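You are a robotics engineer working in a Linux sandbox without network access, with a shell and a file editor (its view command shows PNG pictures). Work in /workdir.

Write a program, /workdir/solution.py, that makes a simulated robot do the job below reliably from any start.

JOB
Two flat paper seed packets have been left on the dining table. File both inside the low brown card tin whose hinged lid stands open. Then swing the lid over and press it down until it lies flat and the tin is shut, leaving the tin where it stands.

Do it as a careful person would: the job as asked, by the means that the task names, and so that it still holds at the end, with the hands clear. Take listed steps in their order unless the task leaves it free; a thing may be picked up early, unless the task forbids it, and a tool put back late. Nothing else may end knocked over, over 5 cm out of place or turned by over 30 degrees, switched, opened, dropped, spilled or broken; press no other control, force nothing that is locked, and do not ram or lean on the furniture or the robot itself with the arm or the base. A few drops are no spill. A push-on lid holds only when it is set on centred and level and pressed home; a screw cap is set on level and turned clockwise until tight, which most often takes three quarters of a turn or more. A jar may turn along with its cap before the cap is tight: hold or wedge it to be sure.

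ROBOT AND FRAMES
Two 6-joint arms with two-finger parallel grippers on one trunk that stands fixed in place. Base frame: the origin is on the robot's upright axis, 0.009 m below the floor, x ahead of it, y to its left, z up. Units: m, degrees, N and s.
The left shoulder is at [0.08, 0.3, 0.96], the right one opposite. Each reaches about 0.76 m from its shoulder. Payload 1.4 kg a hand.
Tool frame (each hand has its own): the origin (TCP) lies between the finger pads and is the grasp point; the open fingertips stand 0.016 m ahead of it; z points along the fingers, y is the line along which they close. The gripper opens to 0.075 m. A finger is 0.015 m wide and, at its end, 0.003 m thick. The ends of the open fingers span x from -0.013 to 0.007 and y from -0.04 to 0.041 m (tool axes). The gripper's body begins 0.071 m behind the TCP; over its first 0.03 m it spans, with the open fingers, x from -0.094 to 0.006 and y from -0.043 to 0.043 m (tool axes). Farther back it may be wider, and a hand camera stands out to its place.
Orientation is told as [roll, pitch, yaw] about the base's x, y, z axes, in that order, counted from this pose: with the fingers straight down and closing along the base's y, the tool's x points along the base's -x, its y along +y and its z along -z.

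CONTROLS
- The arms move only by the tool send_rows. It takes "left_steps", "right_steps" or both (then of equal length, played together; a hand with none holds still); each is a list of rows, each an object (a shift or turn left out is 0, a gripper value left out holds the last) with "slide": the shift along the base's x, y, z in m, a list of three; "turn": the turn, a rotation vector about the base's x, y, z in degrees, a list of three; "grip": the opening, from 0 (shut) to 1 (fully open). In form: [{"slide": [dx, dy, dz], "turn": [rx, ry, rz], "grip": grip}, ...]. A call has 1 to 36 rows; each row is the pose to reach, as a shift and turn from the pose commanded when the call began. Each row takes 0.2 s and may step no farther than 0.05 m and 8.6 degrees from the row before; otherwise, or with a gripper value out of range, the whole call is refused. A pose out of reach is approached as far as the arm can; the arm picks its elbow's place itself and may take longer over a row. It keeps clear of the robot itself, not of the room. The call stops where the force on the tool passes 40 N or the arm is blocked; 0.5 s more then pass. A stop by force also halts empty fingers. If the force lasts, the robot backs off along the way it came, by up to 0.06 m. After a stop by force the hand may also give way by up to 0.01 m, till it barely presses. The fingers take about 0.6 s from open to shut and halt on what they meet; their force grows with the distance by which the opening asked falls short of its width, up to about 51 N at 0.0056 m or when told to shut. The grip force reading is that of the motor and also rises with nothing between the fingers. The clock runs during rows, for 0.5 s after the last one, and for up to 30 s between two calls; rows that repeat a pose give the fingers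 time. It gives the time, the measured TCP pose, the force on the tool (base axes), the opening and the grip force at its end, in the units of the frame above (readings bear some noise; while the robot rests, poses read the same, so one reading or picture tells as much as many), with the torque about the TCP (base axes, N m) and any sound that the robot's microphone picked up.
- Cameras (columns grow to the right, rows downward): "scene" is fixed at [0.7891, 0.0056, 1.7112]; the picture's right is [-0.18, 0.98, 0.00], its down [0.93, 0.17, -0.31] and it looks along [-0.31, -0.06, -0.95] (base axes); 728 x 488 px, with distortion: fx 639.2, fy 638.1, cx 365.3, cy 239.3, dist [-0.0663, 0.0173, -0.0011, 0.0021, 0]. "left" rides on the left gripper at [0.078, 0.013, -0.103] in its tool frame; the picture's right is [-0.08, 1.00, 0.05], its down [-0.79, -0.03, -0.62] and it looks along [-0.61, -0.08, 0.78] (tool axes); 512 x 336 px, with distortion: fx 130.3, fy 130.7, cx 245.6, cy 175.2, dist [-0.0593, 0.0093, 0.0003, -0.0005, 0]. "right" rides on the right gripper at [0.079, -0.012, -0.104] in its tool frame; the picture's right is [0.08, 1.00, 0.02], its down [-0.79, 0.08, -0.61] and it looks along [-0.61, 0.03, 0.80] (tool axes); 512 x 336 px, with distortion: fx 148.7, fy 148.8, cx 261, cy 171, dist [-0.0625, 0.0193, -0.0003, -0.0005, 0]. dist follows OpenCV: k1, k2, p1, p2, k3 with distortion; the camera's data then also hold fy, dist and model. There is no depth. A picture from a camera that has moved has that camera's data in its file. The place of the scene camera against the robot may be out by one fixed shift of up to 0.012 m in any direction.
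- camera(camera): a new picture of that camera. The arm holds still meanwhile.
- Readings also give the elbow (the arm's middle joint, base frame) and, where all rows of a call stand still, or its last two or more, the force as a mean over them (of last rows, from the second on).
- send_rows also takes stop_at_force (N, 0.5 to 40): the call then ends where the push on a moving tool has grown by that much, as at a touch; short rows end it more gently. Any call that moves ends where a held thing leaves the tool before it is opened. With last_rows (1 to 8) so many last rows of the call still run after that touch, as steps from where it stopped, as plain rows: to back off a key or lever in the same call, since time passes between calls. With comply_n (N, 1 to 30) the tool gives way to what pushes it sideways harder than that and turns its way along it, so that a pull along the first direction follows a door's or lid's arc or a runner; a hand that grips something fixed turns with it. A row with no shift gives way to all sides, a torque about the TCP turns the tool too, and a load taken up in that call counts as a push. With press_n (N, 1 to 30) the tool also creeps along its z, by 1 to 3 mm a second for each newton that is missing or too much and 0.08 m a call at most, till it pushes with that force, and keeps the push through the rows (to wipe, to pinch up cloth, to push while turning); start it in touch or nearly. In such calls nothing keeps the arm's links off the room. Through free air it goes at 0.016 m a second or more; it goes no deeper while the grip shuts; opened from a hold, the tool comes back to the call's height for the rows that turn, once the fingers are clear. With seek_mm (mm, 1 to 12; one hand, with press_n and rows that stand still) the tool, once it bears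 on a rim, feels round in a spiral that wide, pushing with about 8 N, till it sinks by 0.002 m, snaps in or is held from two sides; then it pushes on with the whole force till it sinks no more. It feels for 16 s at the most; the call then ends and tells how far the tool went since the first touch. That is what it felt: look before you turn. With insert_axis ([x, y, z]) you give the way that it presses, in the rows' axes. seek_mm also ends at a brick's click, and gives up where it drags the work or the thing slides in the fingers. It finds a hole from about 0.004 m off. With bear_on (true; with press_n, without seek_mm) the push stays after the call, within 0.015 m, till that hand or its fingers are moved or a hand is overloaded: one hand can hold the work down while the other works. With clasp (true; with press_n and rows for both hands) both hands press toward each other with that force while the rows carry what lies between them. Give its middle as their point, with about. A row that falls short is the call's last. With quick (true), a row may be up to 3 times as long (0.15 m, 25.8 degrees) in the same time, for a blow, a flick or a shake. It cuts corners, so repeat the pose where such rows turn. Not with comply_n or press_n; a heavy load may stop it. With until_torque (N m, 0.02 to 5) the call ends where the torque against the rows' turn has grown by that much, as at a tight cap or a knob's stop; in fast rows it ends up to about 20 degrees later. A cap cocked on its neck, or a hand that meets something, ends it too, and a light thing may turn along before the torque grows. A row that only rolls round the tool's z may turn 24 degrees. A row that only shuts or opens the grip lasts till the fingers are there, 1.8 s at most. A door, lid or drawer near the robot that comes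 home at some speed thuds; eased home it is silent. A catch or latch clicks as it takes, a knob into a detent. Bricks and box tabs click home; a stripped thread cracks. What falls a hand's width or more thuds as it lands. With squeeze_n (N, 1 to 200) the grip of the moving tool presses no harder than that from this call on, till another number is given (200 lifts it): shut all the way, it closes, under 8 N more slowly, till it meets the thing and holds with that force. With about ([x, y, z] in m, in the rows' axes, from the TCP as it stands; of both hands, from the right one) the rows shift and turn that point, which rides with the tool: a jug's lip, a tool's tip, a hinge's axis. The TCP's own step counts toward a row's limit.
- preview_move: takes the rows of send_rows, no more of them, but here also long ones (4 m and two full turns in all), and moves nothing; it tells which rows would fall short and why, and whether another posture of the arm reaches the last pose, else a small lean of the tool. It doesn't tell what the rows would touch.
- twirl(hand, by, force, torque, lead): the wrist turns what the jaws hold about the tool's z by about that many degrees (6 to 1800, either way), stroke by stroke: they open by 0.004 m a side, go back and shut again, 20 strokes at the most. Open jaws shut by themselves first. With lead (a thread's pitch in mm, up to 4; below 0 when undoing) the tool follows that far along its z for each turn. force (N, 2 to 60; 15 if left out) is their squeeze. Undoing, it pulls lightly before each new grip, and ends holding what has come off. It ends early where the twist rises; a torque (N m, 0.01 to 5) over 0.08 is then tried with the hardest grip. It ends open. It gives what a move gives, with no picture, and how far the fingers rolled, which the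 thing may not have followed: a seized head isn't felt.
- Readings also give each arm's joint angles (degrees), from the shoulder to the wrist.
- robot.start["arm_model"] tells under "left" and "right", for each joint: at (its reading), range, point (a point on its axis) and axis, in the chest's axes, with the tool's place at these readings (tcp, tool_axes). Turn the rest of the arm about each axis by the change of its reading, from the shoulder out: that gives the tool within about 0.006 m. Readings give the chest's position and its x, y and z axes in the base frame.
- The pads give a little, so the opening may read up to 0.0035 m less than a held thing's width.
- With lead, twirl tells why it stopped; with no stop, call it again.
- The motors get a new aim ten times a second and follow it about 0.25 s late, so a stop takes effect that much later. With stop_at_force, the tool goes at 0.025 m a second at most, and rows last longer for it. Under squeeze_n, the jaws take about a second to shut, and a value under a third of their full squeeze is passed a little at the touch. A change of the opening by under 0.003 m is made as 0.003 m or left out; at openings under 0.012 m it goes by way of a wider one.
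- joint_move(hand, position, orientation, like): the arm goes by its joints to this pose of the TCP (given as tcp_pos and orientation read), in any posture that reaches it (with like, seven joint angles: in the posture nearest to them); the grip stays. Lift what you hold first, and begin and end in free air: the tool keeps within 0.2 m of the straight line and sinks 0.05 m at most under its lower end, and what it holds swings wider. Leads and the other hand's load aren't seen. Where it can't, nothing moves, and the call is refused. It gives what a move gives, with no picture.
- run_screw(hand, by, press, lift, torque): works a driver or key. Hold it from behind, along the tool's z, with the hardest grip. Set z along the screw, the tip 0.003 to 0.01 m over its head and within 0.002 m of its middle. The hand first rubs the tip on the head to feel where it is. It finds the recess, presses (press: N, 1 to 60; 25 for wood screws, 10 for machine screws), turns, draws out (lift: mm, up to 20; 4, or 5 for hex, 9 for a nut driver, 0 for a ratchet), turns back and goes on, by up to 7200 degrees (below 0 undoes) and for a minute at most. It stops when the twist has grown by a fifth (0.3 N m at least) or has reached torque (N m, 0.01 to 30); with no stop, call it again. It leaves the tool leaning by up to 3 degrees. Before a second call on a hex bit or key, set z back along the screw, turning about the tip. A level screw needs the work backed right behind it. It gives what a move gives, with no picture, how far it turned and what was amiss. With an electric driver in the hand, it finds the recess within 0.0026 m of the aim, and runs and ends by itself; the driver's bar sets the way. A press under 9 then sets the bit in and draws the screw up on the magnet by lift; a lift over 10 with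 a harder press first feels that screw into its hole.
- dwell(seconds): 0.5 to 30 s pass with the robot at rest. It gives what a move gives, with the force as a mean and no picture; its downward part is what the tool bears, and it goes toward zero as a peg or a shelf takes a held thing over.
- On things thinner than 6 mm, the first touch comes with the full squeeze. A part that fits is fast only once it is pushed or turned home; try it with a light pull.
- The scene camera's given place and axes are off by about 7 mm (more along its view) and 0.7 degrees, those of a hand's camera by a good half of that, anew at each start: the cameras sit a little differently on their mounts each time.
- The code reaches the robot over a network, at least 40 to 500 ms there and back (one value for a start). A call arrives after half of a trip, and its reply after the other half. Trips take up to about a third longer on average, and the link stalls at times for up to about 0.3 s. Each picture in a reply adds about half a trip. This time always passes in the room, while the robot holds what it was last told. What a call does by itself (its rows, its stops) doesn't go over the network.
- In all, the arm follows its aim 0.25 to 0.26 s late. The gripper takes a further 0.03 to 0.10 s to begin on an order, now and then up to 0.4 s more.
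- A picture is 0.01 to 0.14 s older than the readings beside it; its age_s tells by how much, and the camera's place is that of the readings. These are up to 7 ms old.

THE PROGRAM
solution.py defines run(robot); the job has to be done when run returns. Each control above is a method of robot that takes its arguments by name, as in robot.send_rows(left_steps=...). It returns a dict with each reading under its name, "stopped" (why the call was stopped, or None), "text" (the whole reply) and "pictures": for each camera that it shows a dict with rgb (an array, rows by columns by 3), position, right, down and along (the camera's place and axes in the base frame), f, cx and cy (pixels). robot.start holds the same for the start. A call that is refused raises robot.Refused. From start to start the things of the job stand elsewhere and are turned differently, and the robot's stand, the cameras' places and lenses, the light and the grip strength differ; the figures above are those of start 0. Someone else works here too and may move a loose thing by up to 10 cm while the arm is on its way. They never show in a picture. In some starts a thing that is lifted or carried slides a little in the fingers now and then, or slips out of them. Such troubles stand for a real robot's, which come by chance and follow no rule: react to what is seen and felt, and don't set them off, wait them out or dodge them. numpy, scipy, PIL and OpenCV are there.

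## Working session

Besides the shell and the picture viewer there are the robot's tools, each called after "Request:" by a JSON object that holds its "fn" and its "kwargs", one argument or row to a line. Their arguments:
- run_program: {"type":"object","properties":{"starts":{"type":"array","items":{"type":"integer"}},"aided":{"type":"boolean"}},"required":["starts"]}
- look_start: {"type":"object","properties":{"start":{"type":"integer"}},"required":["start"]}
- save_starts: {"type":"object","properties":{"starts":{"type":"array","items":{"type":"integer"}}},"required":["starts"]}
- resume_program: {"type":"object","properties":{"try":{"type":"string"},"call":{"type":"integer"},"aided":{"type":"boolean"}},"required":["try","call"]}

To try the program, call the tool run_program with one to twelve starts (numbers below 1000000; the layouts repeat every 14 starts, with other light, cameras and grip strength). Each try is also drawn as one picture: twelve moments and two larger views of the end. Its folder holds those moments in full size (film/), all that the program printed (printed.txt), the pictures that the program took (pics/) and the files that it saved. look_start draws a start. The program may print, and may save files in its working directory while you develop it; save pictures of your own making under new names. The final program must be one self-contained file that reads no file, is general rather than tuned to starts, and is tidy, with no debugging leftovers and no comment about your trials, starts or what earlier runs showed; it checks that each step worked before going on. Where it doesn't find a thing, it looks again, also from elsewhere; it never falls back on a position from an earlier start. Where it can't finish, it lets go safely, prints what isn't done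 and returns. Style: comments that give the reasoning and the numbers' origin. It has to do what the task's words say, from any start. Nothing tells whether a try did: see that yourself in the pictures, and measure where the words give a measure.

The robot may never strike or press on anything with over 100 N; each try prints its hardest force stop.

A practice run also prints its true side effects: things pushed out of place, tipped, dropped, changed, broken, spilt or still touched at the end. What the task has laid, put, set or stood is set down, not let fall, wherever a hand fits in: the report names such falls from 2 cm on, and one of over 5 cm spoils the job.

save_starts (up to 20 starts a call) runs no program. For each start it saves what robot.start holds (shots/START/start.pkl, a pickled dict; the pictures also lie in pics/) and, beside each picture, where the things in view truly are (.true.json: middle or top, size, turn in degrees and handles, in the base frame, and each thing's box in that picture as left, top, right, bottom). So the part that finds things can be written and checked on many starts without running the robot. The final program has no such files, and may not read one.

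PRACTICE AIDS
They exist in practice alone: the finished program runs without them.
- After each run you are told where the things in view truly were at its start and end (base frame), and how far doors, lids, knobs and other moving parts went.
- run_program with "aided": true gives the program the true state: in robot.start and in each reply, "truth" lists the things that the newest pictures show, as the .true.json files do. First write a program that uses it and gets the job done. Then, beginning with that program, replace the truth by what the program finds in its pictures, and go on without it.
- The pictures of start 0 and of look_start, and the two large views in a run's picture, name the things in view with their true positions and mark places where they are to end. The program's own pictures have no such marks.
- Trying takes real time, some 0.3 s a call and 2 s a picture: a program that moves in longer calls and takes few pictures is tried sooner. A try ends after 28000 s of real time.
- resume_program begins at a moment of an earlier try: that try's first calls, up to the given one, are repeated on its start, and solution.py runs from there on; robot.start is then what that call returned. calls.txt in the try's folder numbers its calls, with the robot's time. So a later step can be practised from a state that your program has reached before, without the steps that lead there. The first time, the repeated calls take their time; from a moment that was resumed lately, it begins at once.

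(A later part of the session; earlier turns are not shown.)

```bash
cd /workdir && cat parts/p3*.py parts/p4*.py
```

```text
# ---------------------------------------------------------------- finding the packets

@dataclass
class Packet:
    centre: np.ndarray  # of its upper face
    yaw: float          # of its length, from the title band to the plain end
    score: float = 0.0
    tracker: "Tracker" = None


def packet_outline(centre, yaw):
    """The corners of a packet and the middles of its sides."""
    local = np.delete(corners((-0.5, 0, 0.5), (-0.5, 0, 0.5), (1,)), 4, axis=0)
    return local @ np.stack(np.broadcast_arrays(
        PACKET_LENGTH * heading(yaw), PACKET_WIDTH * heading(yaw + 90), centre), axis=-2)


def packet_patterns(pitch):
    """Patterns for a packet whose rows run from its title band to its plain end: the
    brightness of its print, paper against the ground round it, and its four sides."""
    fine = 4
    rows, cols = (2 * round((side / 2 + 0.005) / pitch) + 1
                  for side in (PACKET_LENGTH, PACKET_WIDTH))
    a, b = np.meshgrid(*[((np.arange(n * fine) + 0.5) / fine - n / 2) * pitch * 1000
                         for n in (rows, cols)], indexing="ij")
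    left, b = b > 0, np.abs(b)
    end, side = np.abs(a) - PACKET_LENGTH * 500, b - PACKET_WIDTH * 500
    # In mm from the middle: a 17 mm dark band with a light title, a picture, a line of text.
    ink = np.ones_like(a)
    ink[a < -22] = 0.0
    ink[(np.abs(a + 30.5) < 3.5) & (b < 22)] = 0.45
    ink[np.hypot((a - 3) / 15, b / 20) < 1] = 0.6
    ink[(np.abs(a - 32) < 2) & (b < 20)] = 0.75
    paper = (end < 0) & (side < 0)
    ends = (np.abs(end) < 1.5) & (side < -2)
    sides = (np.abs(side) < 1.5) & (end < -2)
    edges = [ends & (a < 0), ends & (a > 0), sides & left, sides & ~left]
    return [cv2.resize(p.astype(np.float32), (cols, rows), interpolation=cv2.INTER_AREA)
            for p in (ink, paper, *edges)]


def packet_scores(colours, patterns, pitch):
    """How well a packet's print, outline and paleness fit at each place of a rectified picture."""
    ink, paper, *edges = patterns
    rim, band = round(0.0065 / pitch), round(0.025 / pitch)
    brightness, ink = (blur(p, 0.0015 / pitch) for p in (np.exp(colours.mean(axis=2)), ink))
    # Any dark border resembles the band, so the part below the band is also judged alone.
    printed = sum(cv2.matchTemplate(brightness[part], ink[part], cv2.TM_CCOEFF_NORMED)
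                  for part in (np.s_[rim:-rim, rim:-rim], np.s_[band:-rim, rim:-rim])) / 2
    sense = edge_sense(colours, 20 * pitch)
    outlined = [cv2.matchTemplate(sense, sign * edge / edge.sum(), cv2.TM_CCORR)
                for sign, edge in zip((1, 1, -1, -1), edges)]
    outlined = np.sort(outlined, axis=0)[:3].mean(axis=0)  # one straight edge proves nothing
    paler = cv2.matchTemplate(coolness(colours), paper, cv2.TM_CCOEFF_NORMED)
    return np.dstack([printed, outlined, paler])


def packet_grid(centre, yaw, margin, pitch):
    """Level points over a packet and a margin round it."""
    trim = round((PACKET_LENGTH - PACKET_WIDTH) / 2 / pitch)
    return level_grid(centre, PACKET_LENGTH / 2 + margin, pitch, yaw)[:, trim:-trim]


def packet_candidates(view, centre, reach, yaws, pitch, weights=(0.5, 0.3, 0.2)):
    """The peaks of the weighted score within reach of a place, best first."""
    patterns = packet_patterns(pitch)
    di, dj = (n // 2 for n in patterns[0].shape)
    found = []
    for yaw in yaws:
        grid = packet_grid(centre, yaw, reach + 0.008, pitch)
        colours, shown = view.colours(grid)
        scores = packet_scores(colours, patterns, pitch) @ weights * shown[di:-di, dj:-dj]
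        peaks = (scores == cv2.dilate(scores, np.ones((9, 9)))) & (scores > 0.3)
        found += [Packet(grid[i + di, j + dj], yaw, float(scores[i, j]))
                  for i, j in np.argwhere(peaks)]
    return sorted(found, key=lambda p: -p.score)


def find_packets(view, centre, reach):
    """The packets that lie face up within reach of a place: a coarse search, then a fine one."""
    rough = []
    for p in packet_candidates(view, centre, reach, range(0, 360, 8), 0.0025):
        if len(rough) < 6 and all(norm(p.centre - q.centre) > 0.03 for q in rough):
            rough.append(p)
    fine = []
    for p in rough:
        fine += packet_candidates(view, p.centre, 0.005, p.yaw + np.arange(-6, 7), 0.00075)[:1]
    return [p for p in fine if p.score > 0.58]  # a packet scores about 0.75, other things to 0.5


def find_strays(scenes, tin):
    """Packets whose print does not give them away, as they lie face down or bent after a slip:
    paper outside the tin in the last picture, where an earlier one showed bare wood."""
    scene, grid = scenes[-1], level_grid(WORKPLACE, WORK_REACH, 0.002)
    tones = [blur(view.colours(grid)[0] - wood_colour(view), 1.5) for view in scenes]
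    bare = np.min([np.where(cv2.dilate(redness(t), np.ones((9, 9))) < 0.2, coolness(t), np.inf)
                   for t in tones], axis=0)
    # Paper is 0.13 to 0.4 cooler than the wood under it.
    new = np.uint8(coolness(tones[-1]) > np.maximum(bare + 0.08, 0))
    new = cv2.morphologyEx(new, cv2.MORPH_CLOSE, np.ones((5, 5))) & scene.colours(grid)[1]
    rays = scene.position - grid
    new &= tin.outside(grid + rays * (tin.height - PACKET_THICK) / rays[..., 2:]) > 0
    strays = []
    for rim in cv2.findContours(without_specks(new, 6), cv2.RETR_EXTERNAL, cv2.CHAIN_APPROX_NONE)[0]:
        (x, y), (a, b), _ = cv2.minAreaRect(np.float32(grid[rim[..., 1], rim[..., 0], :2]))
        if 0.2 < a * b / (PACKET_LENGTH * PACKET_WIDTH) < 1.6:
            strays += packet_candidates(scene, [x, y, WORKPLACE[2]], 0.02, range(0, 180, 3), 0.001,
                                        weights=(0, 0.4, 0.6))[:1]
    return strays


class Tracker:
    """Finds one packet again by its own looks, also where the fingers hide half of it."""

    def __init__(self, view, packet):
        _, self.detail, self.known = self.rectify(view, packet.centre, packet.yaw, 0)

    @staticmethod
    def rectify(view, centre, yaw, reach):
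        """A grid of 1 mm, the detail on it without glare and shadows, and where that is shown."""
        grid = packet_grid(centre, yaw, reach + 0.005, 0.001)
        colours, shown = view.colours(grid)
        shown = cv2.erode(np.float32(shown), np.ones((3, 3)))
        light = np.exp(np.minimum(colours - np.percentile(colours, 60, axis=(0, 1)), 0.6))
        # Brightness shows the print; the lack of red, much fainter, tells paper from wood.
        tones = blur(light, 1.2) @ np.float32([[1, 1, 1], [-6, 3, 3]]).T
        ground = blur(tones * shown[..., None], 8) / (blur(shown, 8)[..., None] + 1e-6)
        return grid, (tones - ground) * shown[..., None], shown

    def match(self, view, centre, yaw, reach):
        """The best normalised correlation at one yaw, over the cells that both pictures show."""
        grid, detail, shown = self.rectify(view, centre, yaw, reach)
        both, now, before, count = (cv2.matchTemplate(*pair, cv2.TM_CCORR) for pair in (
            (detail, self.detail), ((detail ** 2).sum(axis=2), self.known),
            (shown, (self.detail ** 2).sum(axis=2)), (shown, self.known)))
        scores = both / np.sqrt(np.maximum(now * before, 1)) * (count > 0.35 * self.known.sum())
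        i, j = np.unravel_index(scores.argmax(), scores.shape) + np.array(self.known.shape) // 2
        return Packet(grid[i, j], yaw, float(scores.max()), self)

    def find(self, view, guess, reach):
        best = guess
        for step, count in ((4, 8), (1, 3)):
            best = max((self.match(view, guess.centre, best.yaw + k * step, reach)
                        for k in range(-count, count + 1)), key=lambda p: p.score)
        say("  track", best, _J.edge.inward(best.centre))  #D
        if best.score < 0.45:  # wood grain and other chance likenesses reach about 0.37
            raise Setback("the packet is no longer where it was")
        return best


# ---------------------------------------------------------------- finding the tin

@dataclass
class Tin:
    """Its own axes: x from the front to the hinge, y along the hinge, z up from the table.
    Its size varies, its proportions (1 : 0.687 : 0.311) do not."""
    x: float
    y: float
    yaw: float
    length: float
    lid: float  # degrees open

    @property
    def width(self):
        return 0.687 * self.length

    @property
    def height(self):
        return 0.311 * self.length

    @property
    def is_open(self):
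        return self.lid > 40  # pictures tell a low lid's angle only to some 15 degrees

    def point(self, local):
        return np.asarray(local) @ turn([0, 0, self.yaw]).T + [self.x, self.y, TABLE_Z]

    @property
    def lid_axes(self):
        """The tin's axes, turned with the lid: its free edge is at -x, its outer face at +z."""
        return turn([0, 0, self.yaw]) @ turn(np.multiply.outer(self.lid, [0, 1, 0]))

    @property
    def hinge(self):
        return self.point([self.width / 2 + 0.002, 0, self.height + 0.002])

    def lid_point(self, local):
        return apply(self.lid_axes, np.asarray(local)) + self.hinge

    def hull(self):
        """The corners of its walls and of its lid."""
        xs, ys = np.multiply.outer([self.width, self.length], [-0.5, 0.5])
        return np.vstack([self.point(corners(xs, ys, (0, self.height))),
                          self.lid_point(corners([-self.width], ys, [0]))])

    def outside(self, points):
        """How far points lie outside the walls, seen from above; negative inside them."""
        local = (points - self.point([0, 0, 0])) @ turn([0, 0, self.yaw])[:, :2]
        half = np.array([self.width, self.length]) / 2
        return box_gap(local, -half, half)


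# The least and the most redness of tab, lid, floor, inner walls, outer walls, room and table.
FACE_REDNESS = np.float32([[0.12, 0.3, 0.12, 0.55, 0.45, 0.12, 0.12],
                           [0.7, 0.7, 0.55, 0.7, 0.7, 0.35, 0.15]])


class TinPicture:
    """The redness round a place, on a grid that faces the camera, to fit a tin to."""

    def __init__(self, view, edge, middle, half, pitch):
        self.eye, self.pitch = view.position, pitch
        sight = middle - self.eye
        across = np.cross(sight, view.axes[:, 1])
        self.axes = nearest_rotation([across, np.cross(sight, across), sight])
        self.distance = norm(sight)
        grid = level_grid([0, 0, self.distance], half, pitch)
        self.places = np.float32(grid.reshape(-1, 3) / [1, 1, self.distance]).T
        rays = grid @ self.axes
        colours, shown = view.colours(self.eye + rays)
        tone = colours - wood_colour(view)
        self.red = np.float32(redness(tone))
        robot = (tone[..., 0] < -0.5) & (tone[..., 0] < tone[..., 1] - 0.02)  # dark and grey
        self.shown = np.float32(shown & ~robot).ravel()
        self.slopes = rays / np.minimum(rays[..., 2:], -1e-3)
        self.off_table = edge.inward(self.level(TABLE_Z)).ravel() < 0

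    def level(self, z):
        """Where each cell's ray meets this height."""
        return self.eye + self.slopes * (z - self.eye[2])

    def cover(self, points):
        """The share of each cell that the hull of these points hides."""
        local = (points - self.eye) @ self.axes.T
        hull = cv2.convexHull(np.float32(local[:, :2] / local[:, 2:] * self.distance))[:, 0]
        hull = np.column_stack([hull, np.ones(len(hull))])
        sides = np.cross(hull, np.roll(hull, -1, axis=0))
        sides /= norm(sides[:, :2], axis=1, keepdims=True) * 2.5 * self.pitch
        return np.clip(0.5 + (np.float32(sides) @ self.places).min(axis=0), 0, 1)

    def faces(self, tin):
        """Each cell's share of tab, lid, floor, inner walls, outer walls, room and table."""
        def outline(inset, *z):
            x, y = (np.array([-1, 1]) * (side / 2 - inset) for side in (tin.width, tin.length))
            cut = np.array([-0.005, 0.005])  # the corners are rounded
            return tin.point(np.vstack([corners(x - cut, y, z), corners(x, y - cut, z)]))

        ends, front = (-tin.length / 2, tin.length / 2), -tin.width - 0.002
        tab = corners((front - 0.011, front), (-0.014, 0.014), (-0.002, 0.01))
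        plate = corners((front, -0.002), ends, (-0.002, 0.002))
        mouth = self.cover(outline(0.003, tin.height))  # walls and floor are 3 mm thick
        faces, free = [], self.shown
        for face in (self.cover(tin.lid_point(tab)), self.cover(tin.lid_point(plate)),
                     mouth * self.cover(outline(0.003, 0.003)), mouth,
                     self.cover(outline(0, 0, tin.height)), self.off_table, 1.0):
            faces.append(free * face)
            free = free - faces[-1]
        return np.array(faces)

    def misfit(self, tin):
        """What is left when each face is painted in its mean redness."""
        faces, red = self.faces(tin), self.red.ravel()
        paint = faces ** 2 @ red / ((faces ** 2).sum(axis=1) + 1e-6)
        return red * self.shown - np.clip(paint, *FACE_REDNESS) @ faces

    def slide(self, tin, reach):
        """This tin, shifted to where it best matches in its usual colours."""
        n = round(reach / self.pitch)
        look = (FACE_REDNESS.mean(axis=0) @ self.faces(tin)).reshape(self.red.shape)
        fits = cv2.matchTemplate(self.red, look[n:-n, n:-n], cv2.TM_CCOEFF_NORMED)
        j, i = cv2.minMaxLoc(fits)[3]
        rim, mid = self.level(TABLE_Z + tin.height), len(look) // 2
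        dx, dy, _ = rim[mid + i - n, mid + j - n] - rim[mid, mid]
        return replace(tin, x=tin.x + dx, y=tin.y + dy)

    def fit(self, tin, rounds):
        """The share of the picture's variance that the best tin near this one explains, and it."""
        first = np.array(astuple(tin))
        change, _ = robust_fit(lambda x: self.misfit(Tin(*first + x)) / 0.4, np.zeros(5),
                            [0.02, 0.02, 20.0, 0.003, 10.0], rounds)
        tin = Tin(*first + change)
        bare = self.misfit(replace(tin, x=tin.x + 0.5))
        return 1 - np.sum(self.misfit(tin) ** 2) / (np.sum(bare ** 2) + 1.0), tin


def find_lowered_lid(view, tin):
    """This tin with its lid down, up to 0.1 m from where it was, or None. The light can wash
    the lid's outer face out to the wood's colour, so it is known by its shape alone."""
    def outline(x, y, half_x, half_y):
        x, y = (np.abs(x) - half_x) / pitch, (np.abs(y) - half_y) / pitch
        sides = np.exp(-x * x) * (y < -2) - np.exp(-y * y) * (x < -2)
        return sides / np.abs(sides).sum()

    # A blank plate that overlaps the walls by 2 to 3 mm, with a 24 mm tab astride its front edge.
    pitch, middle = 0.0015, [-tin.width / 2 - 0.0025, 0, 0.001]
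    x, y, _ = np.moveaxis(level_grid([0, 0, 0], tin.length / 2 + 0.006, pitch), -1, 0)
    edges = (0.8 * outline(x, y, tin.width / 2 + 0.0015, tin.length / 2 + 0.003)
             + 0.2 * outline(x + tin.width / 2 + 0.0045, y, 0.012, 0.012))
    blank = (np.abs(x) < tin.width / 2 - 0.012) & (np.abs(y) < tin.length / 2 - 0.006)

    def match(guess):
        grid = guess.lid_point(level_grid(middle, 0.2, pitch))
        sense = edge_sense(view.colours(grid)[0], 0.04)
        scores = (cv2.filter2D(sense, -1, edges)
                  - cv2.filter2D(np.abs(sense), -1, blank / blank.sum()))
        dx, dy, _ = grid.reshape(-1, 3)[scores.argmax()] - guess.lid_point(middle)
        return scores.max(), replace(guess, x=guess.x + dx, y=guess.y + dy)

    for turns, lids in ((range(-30, 31, 2), (4, 18)), (range(-2, 3), range(0, 37, 4))):
        score, tin = max((match(replace(tin, yaw=tin.yaw + by, lid=lid))
                          for by in turns for lid in lids), key=lambda fit: fit[0])
    say("  lowered %.2f" % score, tin)  #D
    return tin if score > 0.5 else None  # the lid scores about 0.75, other things about 0.25


def find_tin(view, edge, known=None):
    """The tin, or None. One seen before is first sought in its place."""
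    def close_up(tin):
        return TinPicture(view, edge, tin.point([0.02, 0, 0.07]), 0.15, 0.0015)

    def best_of(tins):
        fits = [close_up(tin).fit(tin, 8) for tin in tins]
        score, tin = max(fits, key=lambda fit: fit[0], default=(0, None))
        say("  tin %.2f" % score, tin)  #D
        return tin if score > 0.55 else None  # the tin scores about 0.9, other things 0.1

    def guesses():
        """At each of the three reddest places, the two best ways round for a tin of mean size."""
        grid = level_grid([0.45, 0, TABLE_Z + 0.06], 0.4, 0.005)
        colours, shown = view.colours(grid)
        shown &= edge.inward(grid) > 0.02
        mass = blur((redness(colours - wood_colour(view)) - 0.12) * shown, 8)
        peaks = np.argwhere((mass == cv2.dilate(mass, np.ones((21, 21)))) & (mass > 0.03))
        for i, j in sorted(peaks, key=lambda p: -mass[tuple(p)])[:3]:
            coarse = TinPicture(view, edge, grid[i, j], 0.22, 0.005)
            fits = [coarse.fit(coarse.slide(Tin(*grid[i, j, :2], yaw, 0.163, 97.0), 0.08), 4)
                    for yaw in range(-180, 180, 20)]
            tins = [tin for _, tin in sorted(fits, key=lambda fit: -fit[0])]
            yield from tins[:1] + [t for t in tins if abs(wrap(t.yaw - tins[0].yaw)) > 20][:1]

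    if not known:
        return best_of(guesses())
    picture = close_up(known)
    in_place = min((replace(known, lid=lid) for lid in np.arange(0.0, 121, 3)),
                   key=lambda t: norm(picture.misfit(t)))
    tin = best_of([in_place])
    if tin and tin.is_open and known.is_open and norm(tin.hinge - known.hinge) < 0.006:
        return tin
    return (find_lowered_lid(view, known)
            or best_of([in_place, picture.slide(in_place, 0.05), *guesses()]))


def tin_has_moved(scene, earlier, tin):
    """An arm in the picture can only hide red; red that is new means that the tin has moved."""
    grid, wood = level_grid(tin.hinge, 0.25, 0.004), wood_colour(earlier)
    now, before = (redness(view.colours(grid)[0] - wood) for view in (scene, earlier))
    new = without_specks((now > 0.45) & (before < 0.2), 3)
    say("  new red", new.sum()) if new.any() else 0  #D
    return new.sum() > 60  # a strip of 1 cm along its short side


def contents_changed(scene, earlier, tin):
    """Whether something new shows through the tin's mouth."""
    grid = level_grid(tin.point([0, 0, tin.height]), 0.1, 0.002)
    now, before = (blur(view.colours(grid)[0] - wood_colour(view), 1) for view in (scene, earlier))
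    changed = (np.abs(now - before).max(axis=2) > 0.2) & (tin.outside(grid) < -0.006)
    say("  changed", without_specks(changed, 4).sum())  #D
    return without_specks(changed, 4).sum() > 100  # a tenth of a packet
```

```bash
cd /workdir && cat parts/p5*.py
```

```text
# ---------------------------------------------------------------- an arm

JOINTS = [0, 1, 3, 4, 5, 6]  # the third of the seven readings is fixed at zero
# Each motor acts as a spring (N m a radian) between its aim and its reading, and friction
# stops it short of its aim by about these angles. The angles are refined as the arm moves.
JOINT_STIFFNESS = np.array([80, 80, 80, 10, 10, 10])
FRICTION_LAG = np.array([0.2, 0.8, 0.5, 0.45, 0.3, 0.25])
# An arm's error is a shift against the map and an offset in each joint. The stated errors of
# the scene camera and of the readings set the first doubt; the stated 2 to 6 degrees lie mostly
# in the wrist. What changes with posture and load is allowed for anew at each picture.
FIRST_DOUBT = np.repeat([0.012, 0.7, 2.5], 3)
FRESH_DOUBT = np.repeat([0.0025, 0.02, 0.6], 3)
RAISED = np.array([0.0, 5.0, 88.0, 84.0, 90.0, 0.0])  # the hand 0.28 m over the table's edge
PARKED = np.r_[-40.0, RAISED[1:]]  # turned outward, it hides none of the work from the scene camera


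class Chain:
    """The kinematics of one arm, for many poses at once. Joint angles are as the motors read."""

    def __init__(self, start, side):
        model, chest = start["arm_model"][side], np.array(start["chest position"])
        self.rest = np.array(model["at"])[JOINTS]
        self.low, self.high = np.array(model["range"], float)[JOINTS].T
        self.points = np.array(model["point"])[JOINTS] + chest
        self.axes = np.array(model["axis"])[JOINTS]
        self.axes /= norm(self.axes, axis=1, keepdims=True)
        # The fifth joint's point goes out along its axis, to the middle of its jutting motor.
        outward = np.sign(self.axes[4] @ (self.points[4] - self.points[5]))
        self.points[4] += 0.018 * outward * self.axes[4]
        self.tcp = np.array(model["tcp"]) + chest
        self.tool = nearest_rotation(model["tool_axes"]).T
        upper, fore = np.diff(self.points[1:4], axis=0)
        straight = self.rest[2] - angle_about(self.axes[2], upper, fore)
        self.low[2] = max(self.low[2], straight + 12)  # a stretched elbow has no hold on the reach
        self.low[1] = max(self.low[1], -25)  # leant farther back, the arm could fold onto itself

    def corrected(self, error):
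        other = copy.copy(self)
        other.points, other.tcp = self.points + error[:3], self.tcp + error[:3]
        other.rest = self.rest - error[3:]
        return other

    def forward(self, joints):
        """TCP, tool axes, and each joint's point and axis, for rows of joint angles."""
        rot, shift = np.tile(np.eye(3), (len(joints), 1, 1)), np.zeros((len(joints), 3))
        points, axes = [], []
        for angle, axis, point in zip((joints - self.rest).T, self.axes, self.points):
            points.append(rot @ point + shift)
            axes.append(rot @ axis)
            rot = rot @ turn(angle[:, None] * axis)
            shift = points[-1] - rot @ point
        return rot @ self.tcp + shift, rot @ self.tool, np.stack(points, 1), np.stack(axes, 1)

    def levers(self, joints):
        """The fingertips' place, and how far a radian of each joint moves them."""
        tcps, tools, points, axes = self.forward(joints)
        tips = tcps + tools @ TIP
        return tips, np.cross(axes, tips[:, None] - points)

    def inverse(self, tcps, tools):
        """Joint angles for rows of poses. Joints 2 to 4 are parallel and the axes of 5 and 6
        meet in the arm's plane, so within the joints' ranges there is a single solution."""
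        base, shoulder, elbow, fourth, fifth, sixth = self.points
        a1, a2, _, _, a5, a6 = self.axes
        wrist = sixth + a6 * (a6 @ (fifth - sixth))
        hand = tools @ self.tool.T
        aim = tcps + hand @ (wrist - self.tcp) - base
        q1 = angle_about(a1, wrist - base, aim)
        unturn = turn(-q1[:, None] * a1)
        aim, hand = base + apply(unturn, aim), unturn @ hand
        pitch = angle_about(a2, a6, hand @ a6)
        link = turn(pitch[:, None] * a2)
        hand = link.swapaxes(1, 2) @ hand
        aim += link @ (fourth - wrist) - shoulder
        upper, fore = elbow - shoulder, fourth - elbow
        cosine = ((aim * aim).sum(axis=1) - upper @ upper - fore @ fore) / 2
        cosine = np.clip(cosine / norm(upper) / norm(fore), -1, 1)
        q3 = np.degrees(np.arccos(cosine)) - angle_about(a2, upper, fore)
        q2 = angle_about(a2, upper + turn(q3[:, None] * a2) @ fore, aim)
        q5, q6 = angle_about(a5, a6, hand @ a6), angle_about(a6, a5 @ hand, a5)
        joints = self.rest + np.stack([q1, q2, q3, pitch - q2 - q3, q5, q6], axis=1)
        middle = (self.low + self.high) / 2
        return middle + wrap(joints - middle)

    def solve(self, tips, tools):
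        return self.inverse(tips - tools @ TIP, tools)

    def slack(self, joints):
        """Degrees left to the nearest end of a joint; negative where a pose is out of reach.
        Those of a nearly stretched elbow add little reach, so they count half."""
        return np.minimum((joints - self.low) * [1, 1, 0.5, 1, 1, 1], self.high - joints).min(-1)

    def balls(self, joints, hand):
        """The centres and radii of balls that enclose the arm; `hand` has those that ride with
        the tool. The links and wrist motors, strung between the joints, are about 0.09 m thick."""
        tcp, tool, points, _ = self.forward(joints)
        links = interp1d(range(6), points, axis=1)([1.5, 2, 2.25, 2.5, 2.75, 3, 4])
        centres = np.hstack([links, tcp[:, None] + hand[:, :3] @ tool.swapaxes(1, 2)])
        return centres, np.r_[np.full(links.shape[1], 0.046), hand[:, 3]]


def finger_balls(opening, side):
    """A finger as balls in the tool frame, rows of x, y, z, radius. It is a triangle that
    thickens outward from its flat pad; its -x edge slants out to the gripper's full width."""
    return np.array([[x, side * (opening / 2 + 0.001 + 0.008 * t), 0.013 - 0.07 * t,
                      0.003 + 0.014 * t]
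                     for t in (0, 0.15, 0.35, 0.65, 1)
                     for x in (0.003 - 0.027 * t, -0.004 - 0.062 * t)])


def hand_balls(opening):
    """The whole gripper as balls in its tool frame, after its stated extent."""
    balls = [[-0.0445, 0, z, 0.035] for z in (-0.115, -0.15)]  # motor
    balls += [[x, y, -0.085, 0.014] for x in (-0.082, -0.044, -0.006) for y in (-0.03, 0, 0.03)]
    balls += [[*CAMERA, 0.028], [0.04, 0, -0.11, 0.02]]  # camera and its stalk
    for side in (-1, 1):  # the fingers with their carriages
        balls += [[x, side * (opening / 2 + 0.019), -0.077, 0.014] for x in (-0.08, -0.044, -0.01)]
        balls += list(finger_balls(opening, side))
    return np.array(balls)


def rows_needed(places, tools, step):
    """The running count of rows along a way, at `step` and 7 degrees a row."""
    turns = norm(turn_vector(tools[1:] @ tools[:-1].swapaxes(1, 2)), axis=1)
    shifts = norm(np.diff(places, axis=0), axis=1)
    return np.cumsum([0, *np.maximum(shifts / step, turns / 7) + 1e-6])


class Link:
    """The calls to the robot, with an ear for the click of the lid's catch."""

    def __init__(self, robot):
        self.robot, self.clicked = robot, False

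    def call(self, name, **arguments):
        try:
            reply = getattr(self.robot, name)(**arguments)
        except self.robot.Refused as refusal:
            raise Setback(f"a call was refused: {refusal}") from refusal
        self.clicked |= "click" in str(reply.get("heard"))
        return reply

    def view(self, camera):
        return View(self.call("camera", camera=camera)["pictures"][camera])


class Arm:
    """One arm. `motors` is its chain as the readings have it, `chain` as it is in the map."""

    def __init__(self, link, start, side, table):
        self.link, self.side, self.table = link, side, table
        self.motors = self.chain = Chain(start, side)
        self.error, self.doubt, self.located = np.zeros(9), np.diag(FIRST_DOUBT ** 2), False
        self.lags = np.array([-FRICTION_LAG, FRICTION_LAG])
        self.fingertip_rays, self.mount_error = ([], []), np.zeros(3)
        self.note(start)
        self.command = self.read_tcp, self.read_tool
        self.locate(View(start["pictures"][side]))

    def note(self, reply):
        self.reply = reply  #D
        angles = reply[self.side + "_orientation"]
        self.read_tool = Rotation.from_euler("xyz", angles, degrees=True).as_matrix() @ FINGERS_DOWN
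        self.read_tcp = np.array(reply[self.side + "_tcp_pos"])
        self.joints = self.joints_for(self.read_tcp, self.read_tool)
        self.opening = reply[self.side + "_gripper_width"]
        self.squeeze = reply[self.side + "_gripper_force"]

    def joints_for(self, tcp, tool):
        return self.motors.inverse(tcp[None], tool[None])[0]

    @property
    def tool(self):
        return self.chain.forward(self.joints[None])[1][0]

    @property
    def tip(self):
        return self.chain.levers(self.joints[None])[0][0]

    @property
    def holds_packet(self):
        """The pads give by some 3 mm, so a packet reads about 2 mm. Empty jaws either
        meet, or halt just short of it without any force."""
        return 0.0005 < self.opening < PACKET_THICK + 0.002 and self.squeeze > 2

    def bulk(self, hand):
        """The balls round the arm as it stands, each as centre and radius."""
        centres, radii = self.chain.balls(self.joints[None], hand)
        return list(zip(centres[0], radii))

    # ------------------------------------------------------------ moving

    def send(self, tcps, tools, opening=None, **options):
        """Command these poses, in rows and calls no longer than the robot takes."""
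        poses = [self.command]
        for tcp, tool in zip(tcps, tools):
            way, rotation = poses[-1][0] - tcp, turn_vector(poses[-1][1] @ tool.T)
            count = int(max(norm(way) / 0.045, norm(rotation) / 8)) + 1
            poses += [(tcp + k * way, turn(k * rotation) @ tool)
                      for k in np.arange(count)[::-1] / count]
        for first in range(1, len(poses), 36):
            part = poses[first:first + 36]
            rows = [{"slide": (tcp - self.command[0]).tolist(),
                     "turn": turn_vector(tool @ self.command[1].T).tolist()} for tcp, tool in part]
            if opening is not None:
                rows[0]["grip"] = opening / FULL_OPENING
            reply = self.link.call("send_rows", **{self.side + "_steps": rows}, **options)
            self.note(reply)
            if reply["stopped"] or "out of reach" in reply["text"]:
                self.command = self.read_tcp, self.read_tool  # the next rows count from here
                raise Setback(reply["stopped"] or "the arm fell short of a pose")
            self.command = part[-1]

    def grip(self, opening, force=200):
        """Move the jaws alone; a force of 200 leaves them their full strength and speed."""
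        self.send([self.command[0]], [self.command[1]], opening, squeeze_n=force)

    def postures(self, tips, tools):
        """Joint angles for poses in the map. At a joint's end the tool's angle yields, not its
        place: damped Newton steps with the other joints bring the fingertips back."""
        low, high = self.chain.low + 1.5, self.chain.high - 1.5
        joints = np.clip(self.chain.solve(tips, tools), low, high)
        for _ in range(8):
            reached, levers = self.chain.levers(joints)
            levers *= ((joints > low) & (joints < high))[..., None]
            steps = levers @ np.linalg.inv(levers.swapaxes(1, 2) @ levers + 0.03 ** 2 * np.eye(3))
            joints = np.clip(joints + np.degrees(apply(steps, tips - reached)), low, high)
        yielded = turn_vector(self.chain.forward(joints)[1] @ tools.swapaxes(1, 2))
        if np.abs(tips - reached).max() > 0.01 or np.abs(yielded).max() > 15:
            raise Setback("a pose is out of reach")
        return joints

    def drive(self, joints, push=None, **options):
        """Go through these postures. Each joint is aimed past its place by its friction lag,
        and by the wind-up with which the fingertips then exert the force `push`."""
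        lag = np.clip(self.joints_for(*self.command) - self.joints, *self.lags)
        aims = []
        for step, joint in zip(np.diff(joints, axis=0, prepend=self.joints[None]), joints):
            lag = np.clip(lag + 8 * step, *self.lags)  # it changes sides soon after a reversal
            aims.append(joint + lag)
        if push is not None:
            aims = aims + np.degrees(self.chain.levers(joints)[1] @ push / JOINT_STIFFNESS)
        aims = np.clip(aims, self.chain.low, self.chain.high)
        self.send(*self.motors.forward(aims)[:2], **options)
        if push is None:  # in free air, what is still missing is lag that was misjudged
            surprise = np.clip(joints[-1] - self.joints, -0.6, 0.6)
            driven = lag == self.lags
            self.lags += surprise * (0.8 * driven + 0.5 * driven[::-1])
            self.lags[1] = np.maximum(self.lags[1], self.lags[0] + 0.1)

    def move(self, tips, tools=None, step=0.02, **options):
        """The fingertips go straight to a pose, or through several, by at most `step` a row."""
        tips = np.vstack([self.tip, tips])
        tools = np.broadcast_to(self.tool if tools is None else tools, (len(tips) - 1, 3, 3))
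        tools = np.vstack([self.tool[None], tools])
        rows = rows_needed(tips, tools, step)
        at = eased(rows[-1]) * rows[-1]
        tools = Slerp(rows, Rotation.from_matrix(tools))(at).as_matrix()
        self.drive(self.postures(interp1d(rows, tips, axis=0)(at), tools), **options)

    def swing(self, stations):
        """The joints go straight through these postures."""
        legs = zip([self.joints, *stations], stations)
        fine = np.vstack([np.linspace(start, end, 30) for start, end in legs])
        rows = rows_needed(*self.chain.forward(fine)[:2], 0.035)
        self.drive(interp1d(rows, fine, axis=0)(eased(rows[-1]) * rows[-1]))

    # ------------------------------------------------------------ looking

    def see_fingertips(self, view):
        """Find how the camera truly sits on the hand, from where it shows the open fingertips."""
        if self.opening < FULL_OPENING - 0.001:
            return
        camera = self.read_tool.T @ (view.position - self.read_tcp)
        tips = TIP + corners([0], (-1, 1), [0]) * (FULL_OPENING + 0.003) / 2 - camera
        for tip, rays in zip(tips, self.fingertip_rays):
            across = np.cross(tip, [0.25, 0, 1])
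            along = np.cross(across, tip)
            steps = np.linspace(-0.016, 0.016, 129)  # four cells to the millimetre
            grid = (tip + steps[:, None, None] * along / norm(along)
                    + steps[None, :, None] * across / norm(across))
            light = np.exp(view.colours(view.position + grid @ self.read_tool.T)[0]).max(axis=2)
            finger, ground = np.percentile(light[:30], 3), np.median(light)
            labels = cv2.connectedComponents(np.uint8(light < (finger + ground) / 2))[1]
            roots = set(labels[0]) - {0}
            if len(roots) != 1 or ground < 2 * finger:
                continue
            wedge = labels == roots.pop()
            widths = wedge.sum(axis=1)
            end = np.count_nonzero(widths) - 1
            # A fingertip is a wedge; anything dark that touches it spoils that shape.
            taper = np.linspace(8, 30, 24)
            if 24 < end < 110 and np.abs(widths[end:end - 24:-1] - taper).max() < 11:
                rays.append(grid[end, round(np.nonzero(wedge[end - 4:end + 1])[1].mean())])
        if all(self.fingertip_rays):  # the shift of the camera that puts each tip on its ray
            rays = [np.median(r, axis=0) for r in self.fingertip_rays]
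            squash = np.array([np.eye(3) - np.outer(ray, ray) / (ray @ ray) for ray in rays])
            self.mount_error = np.linalg.solve(squash.sum(axis=0) + 0.01 * np.eye(3),
                                               apply(squash, tips).sum(axis=0))

    def locate(self, view):
        """Refine the arm's error by a picture from its hand, as a Kalman filter does, and give
        that picture at its place in the map. With too little wood in it, the error is kept."""
        self.see_fingertips(view)
        view.position += self.read_tool @ self.mount_error
        hulls = [corners((-0.09, 0.006), (-0.06, 0.06), (-0.13, -0.07))]  # the gripper's body
        for side in (-1, 1):
            balls = finger_balls(self.opening, side)[:, None]
            cube = corners((-1, 1), (-0.8 * side, 1.1 * side), (-1, 1))
            hulls.append((balls[..., :3] + balls[..., 3:] * cube).reshape(-1, 3))
        view = view.without(self.read_tcp + hull @ self.read_tool.T for hull in hulls)
        root = np.linalg.cholesky(self.doubt + np.diag(FRESH_DOUBT ** 2))

        def placed(x):
            chain = self.motors.corrected(self.error + root @ x)
            (tcp,), (tool,) = chain.forward(self.joints[None])[:2]
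            twist = tool @ self.read_tool.T
            return view.moved(tcp + twist @ (view.position - self.read_tcp), twist)

        # The first error may be too large for one search, so that also starts from random
        # guesses; it then takes more patches to rule out chance.
        guesses, least = (0, 12) if self.located else (10, 40)
        for guess in (np.zeros(9), *RANDOM.normal(size=(guesses, 9))):
            self.table.dbg = None  #D
            if fit := self.table.register(placed, guess, (view.position + self.tip) / 2, least):
                _tip = self.tip  #D
                self.error, self.doubt = self.error + root @ fit[0], root @ fit[1] @ root.T
                self.chain, self.located = self.motors.corrected(self.error), True
                if norm(self.tip - _tip) > 0.005 or self.table.dbg[0] < 30: say('  look', self.side, self.table.dbg, all(self.fingertip_rays), (self.tip - _tip) * 1000, self.error[:3] * 1000, self.error[3:])  #D
                break
        else: say('  look', self.side, 'FAILED', self.table.dbg)  #D
        return placed(np.zeros(9))

    def look(self):
        return self.locate(self.link.view(self.side))

    def peek(self):
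        """The parked arm turns to the table for one look."""
        self.swing([RAISED])
        view = self.look()
        self.swing([PARKED])
        return view
```

```bash
cd /workdir && cat parts/p6*.py
```

```text
# ---------------------------------------------------------------- planning

CLUTTER_HEIGHT = 0.07    # bowls, plates and racks
OVERHANG_INWARD = 0.013  # a packet's middle stays this far on the table, so that it cannot tip
PRESS_OFFSET = 0.012     # the sliding fingers bear this far behind the middle, over the table
LID_STANDOFF = 0.022     # from this far off its face the fingers go straight at the lid
LID_NEARLY_DOWN = 20.0   # below this angle the lid is better pressed from above
# Two fingertips well within a packet's width can also turn it; round its end the jaws have
# 25 mm to spare on either side; in the tin they open no wider than lets the packet go.
SLIDE_OPENING, PINCH_OPENING, RELEASE_OPENING = 0.03, 0.055, 0.025
BARRED = 10.0  # the cost from which on a plan cannot be carried out; one lost margin costs 1


class Clutter:
    """Where the table bears other things than the tin and the packets."""

    def __init__(self, scene, edges, tin, packets):
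        self.grid = level_grid([0.55, 0, TABLE_Z + CLUTTER_HEIGHT / 2], 0.6, 0.005)
        known = [tin.hull(), *(ring(p.centre, 0.06) for p in packets)]
        colours, shown = scene.without(known).colours(self.grid)
        # China, cloth and metal are all much less yellow than the wood.
        other = shown & (coolness(colours - wood_colour(scene)) > 0.2)
        other &= on_table(edges, self.grid) > 0.05
        self.distance = cv2.distanceTransform(1 - without_specks(other, 3), cv2.DIST_L2, 3) * 0.005

    def gap(self, points):
        cells = np.int32(np.clip((points - self.grid[0, 0]) / 0.005, 0, len(self.grid) - 1))
        # Seen aslant, a thing's top and foot lie up to 0.02 m from where the grid puts them.
        return np.maximum(self.distance[cells[..., 0], cells[..., 1]] - 0.02,
                          points[..., 2] - TABLE_Z - CLUTTER_HEIGHT)


def shortfall(value, wanted):
    """A cost that is 0 from the wanted value up, and 1 where the value is down to 0."""
    return np.maximum(1 - value / wanted, 0) ** 2


def held_outline(packet, tip, tool):
    """A packet's outline in the tool frame, once jaws at this pose have shut on it."""
    tilt = Rotation.align_vectors(tool[:, 1] * np.sign(tool[2, 1]), UP)[0]
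    return tilt.apply((packet_outline(packet.centre, packet.yaw) - tip) * [1, 1, 0]) @ tool + TIP


@dataclass
class Plan:
    cost: float
    arm: Arm
    tips: np.ndarray
    tools: np.ndarray
    values: np.ndarray  # what the poses were made from


class Planner:
    """Chooses one arm's poses and ways among the table, the tin and the robot itself."""

    def __init__(self, arm, other, edges, tin, clutter, packets):
        self.arm, self.chain = arm, arm.chain
        self.other = other.bulk(np.array([[-0.01, 0, -0.07, 0.12]]))  # its whole hand as one ball
        self.edges, self.tin, self.clutter, self.packets = edges, tin, clutter, packets

    def packet_gap(self, packet, centres):
        """The least gap to the other packet if this one lay at these places."""
        gaps = [norm(centres - p.centre, axis=-1) - PACKET_LENGTH
                for p in self.packets if p is not packet]
        return np.min([np.ones(centres.shape[:-1]), *gaps], axis=0)

    def gaps(self, joints, hand, tin):
        """For each posture and ball, the gaps to table, walls, lid, robot and clutter."""
        points, radii = self.chain.balls(joints.reshape(-1, 6), hand)
        centres, sizes = zip(*self.other)
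        other = (cdist(points.reshape(-1, 3), centres) - sizes).min(axis=1)
        points = points.reshape(joints.shape[:-1] + (-1, 3))
        height = points[..., 2] - TABLE_Z
        table = box_gap(np.stack([on_table(self.edges, points), height], axis=-1), [0, -1], [2, 0])
        walls = np.hypot(tin.outside(points) + 0.002, np.maximum(height - tin.height, 0)) - 0.002
        lid = box_gap((points - tin.hinge) @ tin.lid_axes,
                      [-tin.width - 0.012, -tin.length / 2, -0.003], [0, tin.length / 2, 0.003])
        # The arms' mounting plate, the column and mast, and the unseen room at either side.
        own = points - self.arm.error[:3]
        robot = np.min([box_gap(own, [-0.08, -0.43, 0.82], [0.16, 0.43, 0.865]),
                        np.hypot(own[..., 0], own[..., 1]) - 0.07, 0.65 - np.abs(own[..., 1]),
                        other.reshape(height.shape)], axis=0)
        return np.array([table, walls, lid, robot - 0.005, self.clutter.gap(points)]) - radii

    def route(self, goal, hand):
        """Stations that lead to a posture: off from the start, across, and in to the goal. Where
        the direct way is tight, wide random detours of it vie with small ones of the best so far."""
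        stations = direct = np.repeat([self.arm.joints, goal], 2, axis=0)
        # A swing cuts corners, so it keeps 0.045 m off, though no farther than at its ends.
        wanted = self.gaps(direct, hand, self.tin).min(axis=1).clip(max=0.045)[:, None, None]
        spread = np.linspace(0, 1, 100)[:, None, None] ** 2
        for _ in range(20):
            trials = np.where(spread > 0.4, direct, stations)
            tcps, tools, _, _ = self.chain.forward(trials[:, 1:3].reshape(-1, 6))
            moves = (spread * [[1, 0.4], [1, -0.4]] @ RANDOM.normal(size=(100, 2, 6))).reshape(-1, 6)
            moved = self.chain.inverse(tcps + 0.1 * moves[:, :3], turn(10 * moves[:, 3:]) @ tools)
            trials[:, 1:3] = moved.clip(self.chain.low + 1, self.chain.high - 1).reshape(-1, 2, 6)
            ways = interp1d([0, 8, 30, 38], trials, axis=1)(range(39))
            lacks = wanted - self.gaps(ways, hand, self.tin)
            lack = np.maximum(lacks.max(axis=(0, 3)) - 0.005, 0)
            best = np.argmin(norm(np.diff(trials, axis=1), axis=2).sum(axis=1)
                             + 2e4 * (lack.max(axis=1) + lack.mean(axis=1)))  # 20 degrees a mm
            stations = trials[best]
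            if best == 0 and not lack[0].any():
                break
        self.lack = lack[best].max()  #D
        if self.lack > 0.003: say("  route lacks", self.lack + 0.005)  #D
        if (lacks > np.maximum(0.6 * wanted, 0.01))[:, best].any():
            raise Setback("there is no clear way for the arm")
        return stations[1:]

    def choose(self, design, ranges, hand, tin=None, wanted=(0.015, 0.02, 0.025, 0.025, 0.01)):
        """Search for the best series of poses. `design` turns columns of values from `ranges`
        into tips, tool axes and a cost; gaps under `wanted` and joints near an end add to it."""
        def rate(values):
            tips, tools, costs = design(*values.T[..., None])
            tools = np.broadcast_to(tools, tips.shape + (3,))
            joints = self.chain.solve(tips.reshape(-1, 3), tools.reshape(-1, 3, 3))
            joints = joints.reshape(len(values), -1, 6)
            slack = self.chain.slack(joints).min(axis=1)
            costs = costs.ravel() + shortfall(slack, 12) + 3 * BARRED * (slack < 3)
            if slack.max() >= 3:
                gaps = self.gaps(joints[slack >= 3], hand, tin or self.tin).min(axis=(2, 3)).T
                self.dbg = gaps[0] * 1000, slack[0]  #D
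                # The clutter's height is only a guess, so it alone bars nothing.
                costs[slack >= 3] += (np.minimum(shortfall(gaps, wanted), [5, 5, 5, 5, 1]).sum(1)
                                      + BARRED * (gaps[:, :4].min(axis=1) < 0.002))
            return costs, tips, tools

        low, high = np.array(ranges, float).T
        values = RANDOM.uniform(low, high, (2000 * len(low), len(low)))
        costs = np.hstack([rate(part)[0] for part in np.split(values, len(low))])
        for _ in range(6 * len(low)):
            # Differential evolution: steps between near neighbours follow the narrow valleys.
            values, costs = (a[np.argsort(costs)[:120]] for a in (values, costs))
            near = np.argsort(cdist(values / (high - low), values / (high - low)), axis=1)[:, :30]
            a, b = values[RANDOM.permuted(near, axis=1)[:, :2].T]
            trials = np.clip(values + 0.6 * (values[near.min(axis=1)] - values + a - b), low, high)
            rated = rate(trials)[0]
            values = np.where((rated < costs)[:, None], trials, values)
            costs = np.minimum(rated, costs)
        best = values[costs.argmin()]
        self.dbg = None  #D
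        (cost,), (tips,), (tools,) = rate(best[None])
        _p = Plan(cost, self.arm, tips, tools, best); _p.dbg = self.dbg; return _p  #D
        return Plan(cost, self.arm, tips, tools, best)

    def sight(self, target):
        """A pose well clear of everything, from which the hand's camera looks down on a place."""
        ray = np.array([-0.37, 0, 0.93])  # in the picture, and in front of the fingers

        def design(yaw, pitch, spin, distance):
            tools = tool_axes(yaw, pitch, spin)
            eye = target - distance[..., None] * (tools @ ray)
            here, there = ((p - self.tin.hinge) @ self.tin.lid_axes[:, 2] for p in (eye, target))
            cost = 2 * (1 + (tools @ ray)[..., 2]) + 0.5 * (here * there < 0)  # lid in between
            return eye + tools @ (TIP - CAMERA), tools, cost

        return self.choose(design, [(-180, 180), (20, 90), (-180, 180), (0.22, 0.32)],
                           hand_balls(FULL_OPENING), wanted=(0.06, 0.07, 0.08, 0.025, 0.03))

    def slide(self, packet, edge, along):
        """Over the packet, onto it, by a bent way to the edge, and out over the edge.
        On the way the packet is turned end-on to the edge."""
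        share = np.r_[0, np.linspace(0, 1, 7), 1]
        short, goal = edge.point(along, np.array([0.045, OVERHANG_INWARD])) + PACKET_THICK * UP
        if norm(packet.centre - goal) < 0.035 and abs(wrap(edge.yaw - packet.yaw, 180)) < 30:
            short = edge.point(along, max(edge.inward(packet.centre), 0.025)) + PACKET_THICK * UP

        def design(yaw, first_pitch, last_pitch, flip, sense, dx, dy, late):
            bend = np.stack([dx, dy, 0 * dx], axis=-1) * (1 - np.abs(2 * share - 1))[:, None]
            centres = packet.centre + share[:, None] * (short - packet.centre) + bend
            centres[:, -1] = goal
            turned = (edge.yaw - packet.yaw) % 180 - 180 * (sense > 0)
            to_turn = turned * (1 - share ** np.exp(late))
            tips = centres + PRESS_OFFSET * heading(edge.yaw - to_turn)
            tips[:, 0] += 0.06 * UP
            pitch = first_pitch + share * (last_pitch - first_pitch)
            outline = packet_outline(centres, edge.yaw - to_turn)[:, 2:]
            cost = (norm(np.diff(centres, axis=1), axis=2).sum(axis=1)
                    + 0.4 * (((90 - pitch) / 45) ** 2).mean(axis=1)
                    + (0.4 * (turned / 180) ** 2 + 0.01 * late ** 2)[:, 0]
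                    + shortfall(self.tin.outside(outline).min(axis=(1, 2)), 0.02)
                    + shortfall(self.clutter.gap(outline).min(axis=2) + 0.04, 0.05).mean(axis=1)
                    + shortfall(self.packet_gap(packet, centres[:, 2:]).min(axis=1), 0.03)
                    + shortfall(on_table(self.edges, centres[:, 2:-1]).min(axis=1), 0.03))
            return tips, tool_axes(yaw + turned - to_turn, pitch, 180 * (flip > 0)), cost

        hand = hand_balls(FULL_OPENING)  # its fingertips are meant to touch, so they are left out
        return self.choose(design, [(-180, 180), (40, 90), (60, 100), (-2, 1), (-1, 1),
                                    (-0.12, 0.12), (-0.12, 0.12), (-1, 1)],
                           hand[hand[:, 2] < -0.02], wanted=(0.015, 0.03, 0.035, 0.025, 0.01))

    def pinch(self, packet, edge, side):
        """Over the table, over and then beside the jutting end, round it, and up with it.
        `side` tells which finger is the upper one; the place along the edge is free."""
        now = edge.along(packet.centre)
        outer = OVERHANG_INWARD + 0.003 - PACKET_LENGTH / 2  # a slide may end a little short
        low = np.array([outer, -PACKET_WIDTH / 2, -0.004])   # and the end may droop
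        high = np.array([1, PACKET_WIDTH / 2, PACKET_THICK])
        closing = np.vstack([finger_balls(w, -side) for w in np.linspace(0, PINCH_OPENING, 4)])
        gaping = np.vstack([finger_balls(PINCH_OPENING, s) for s in (-1, 1)])
        pads = np.array([[0.002, 0, 0.01], [-0.002, 0, -0.003]])

        def design(along, yaw, pitch, roll, hover):
            # In the edge's axes: x leads onto the table, from the packet's middle line.
            tools = tool_axes(yaw, pitch, side * (90 + roll))
            # Steep jaws go in lower, or the rising lower pad would shove the packet aside.
            level = np.interp(pitch, (10, 33), (0.008, -0.003))
            grasp = 0.004 * heading(yaw) + level[..., None] * UP

            def placed(points):
                return grasp + (points[:, :3] - TIP) @ tools[:, 0].swapaxes(1, 2)

            # They go as near as lets the lower finger close 0.006 m clear of the table.
            x, _, z = np.moveaxis(placed(closing), -1, 0)
            chord = (closing[:, 3] + 0.006) ** 2 - np.maximum(z, 0) ** 2
            grasp[:, 0, 0] -= np.where(chord > 0, x + np.sqrt(np.abs(chord)), -1).max(axis=1)
            beside = grasp - 0.045 * heading(yaw) - [0.008, 0, 0]
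            tips = np.hstack([grasp + hover[..., None] * heading(0) + 0.1 * UP,
                              beside + 0.065 * UP, beside, grasp, grasp + [0.015, 0, 0.04]])
            to_packet = (box_gap(placed(gaping), low, high) - gaping[:, 3]).min(axis=1)
            normal = tools[:, 0, :, 1] / tools[:, 0, 2:, 1]
            bites = placed(pads) - normal[:, None] * placed(pads)[..., 2:]
            hold = -box_gap(bites[..., :2], low[:2], high[:2]).max(axis=1)
            # Tilted jaws tilt the packet; its far end would dig this deep into the table.
            dig = np.maximum(0.06 * normal[:, 0] + PACKET_WIDTH / 2 * np.abs(normal[:, 1]), 0)
            lane = edge.point(now + np.linspace(0.2, 1, 5) * (along - now), 0.045)
            cost = (shortfall(to_packet, 0.006) + 2 * shortfall(hold, 0.01)
                    + (dig / 0.06) ** 2 + (normal[:, :2] ** 2).sum(axis=1)
                    + 3 * shortfall(self.tin.outside(lane).min(axis=1), 0.09)
                    + 3 * shortfall(self.packet_gap(packet, lane[:, -1]), 0.03)
                    + (((along - now) / 0.3) ** 2 + 0.5 * shortfall(hover, 0.1))[:, 0])
            frame = turn([0, 0, edge.yaw])
            return edge.point(along) + tips @ frame.T, frame @ tools, cost

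        hand = hand_balls(PINCH_OPENING)
        plan = self.choose(design, [(edge.ends[0] + 0.04, edge.ends[1] - 0.04), (-95, 95), (8, 50),
                                    (-25, 25), (0.03, 0.1)], hand[hand[:, 2] < -0.02])
        plan.own = plan.cost  #D
        if plan.cost < BARRED:  # how the packet sits in the hand decides how well it can be laid
            ready = Packet(edge.point(plan.values[0], OVERHANG_INWARD), edge.yaw)
            plan.cost += self.lay(held_outline(ready, plan.tips[3], plan.tools[3])).cost
            plan.laydbg = self.dbg  #D
        return plan

    def lay(self, outline):
        """Over the tin, into it, down onto its floor, back off the packet, and up.

        The walls keep the jaws steep, and the limp packet sags toward their lower side. So the
        last stretch runs square to the jaws: the floor then straightens the packet, where a
        plain descent would curl it."""
        tin = self.tin
        face = np.cross(outline[5] - outline[0], outline[2] - outline[0])

        def design(yaw, pitch, spin, x, y):
            tools = tool_axes(yaw, pitch, spin)
            normal = tools @ face / norm(face)
            points = (outline - TIP) @ tools[:, 0].swapaxes(1, 2)
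            lowest = points[..., 2:].min(axis=1, keepdims=True)
            rise = points[..., 2:] - lowest
            lying = points - rise * normal / (1.001 + normal[..., 2:])  # once it has tipped flat
            down = (tin.point(np.stack([x, y, 0.001 - lowest[..., 0]], axis=-1))
                    - lying.mean(axis=1, keepdims=True) * [1, 1, 0])
            near, back = down + 0.025 * normal + 0.012 * UP, down - 0.035 * tools[..., 2]
            tips = np.hstack([near + (tin.height + 0.02) * UP, near, down, back, back + 0.06 * UP])
            cost = ((rise.mean(axis=1) / 0.04) ** 2 + 3 * (normal[..., 2] - 0.45) ** 2
                    + shortfall(-tin.outside(down + lying).max(axis=1, keepdims=True), 0.018)
                    + shortfall(-tin.outside(near + points).max(axis=1, keepdims=True), 0.018)
                    + 0.05 * (y / 0.03) ** 2)
            return tips, tools, cost

        return self.choose(design, [(-180, 180), (35, 90), (-180, 180), (-0.02, 0.02),
                                    (-0.04, 0.04)],
                           hand_balls(RELEASE_OPENING), wanted=(0.008, 0.015, 0.02, 0.025, 0.01))

    def swing_lid(self):
        """Behind the lid with shut fingers, and round with it till it is nearly down. The
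        farther from the hinge they push, the less force there is to shift the light tin."""
        share = np.r_[0, 0, np.linspace(0, 1, 5)]
        tin = replace(self.tin, lid=self.tin.lid + share * (LID_NEARLY_DOWN - self.tin.lid))

        def design(yaw, pitch, spin, radius, y, steeper):
            tools = tool_axes(yaw, pitch + share * steeper, spin)
            tips = tin.lid_point(np.stack([-radius, y, LID_STANDOFF + 0 * y], axis=-1))
            tips[:, :2] += np.array([[0.05], [0.025]]) * (0.4 * UP - tools[:, :2, :, 2])
            return tips, tools, 3 * (tin.width - radius) + np.abs(y) + 0.05 * (steeper / 30) ** 2

        side = tin.length / 2 - 0.022
        return self.choose(design, [(-180, 180), (0, 90), (-180, 180), (0.06, tin.width - 0.018),
                                    (-side, side), (0, 30)],
                           hand_balls(0), tin, (0.02, 0.02, LID_STANDOFF - 0.006, 0.025, 0.01))

    def press_lid(self):
        """Over the lid, and on it just behind the catch."""
        tin = replace(self.tin, lid=0.0)
        spot = tin.lid_point([0.015 - tin.width, 0, 0.003])

        def design(yaw, pitch, spin):
            tools = tool_axes(yaw, pitch, spin)
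            # The soft wrist bends least where the push passes close by its axes.
            levers = self.chain.levers(self.chain.solve(spot, tools[:, 0]))[1][:, 3:, 2]
            tips = np.tile(spot + np.array([[0.08], [0.02]]) * UP, (len(tools), 1, 1))
            return tips, tools, ((levers / 0.15) ** 2).sum(axis=1)

        plan = self.choose(design, [(-180, 180), (35, 90), (-180, 180)],
                           hand_balls(0), tin, (0.02, 0.015, 0.015, 0.025, 0.01))
        plan.tips[1] = spot
        return plan
```

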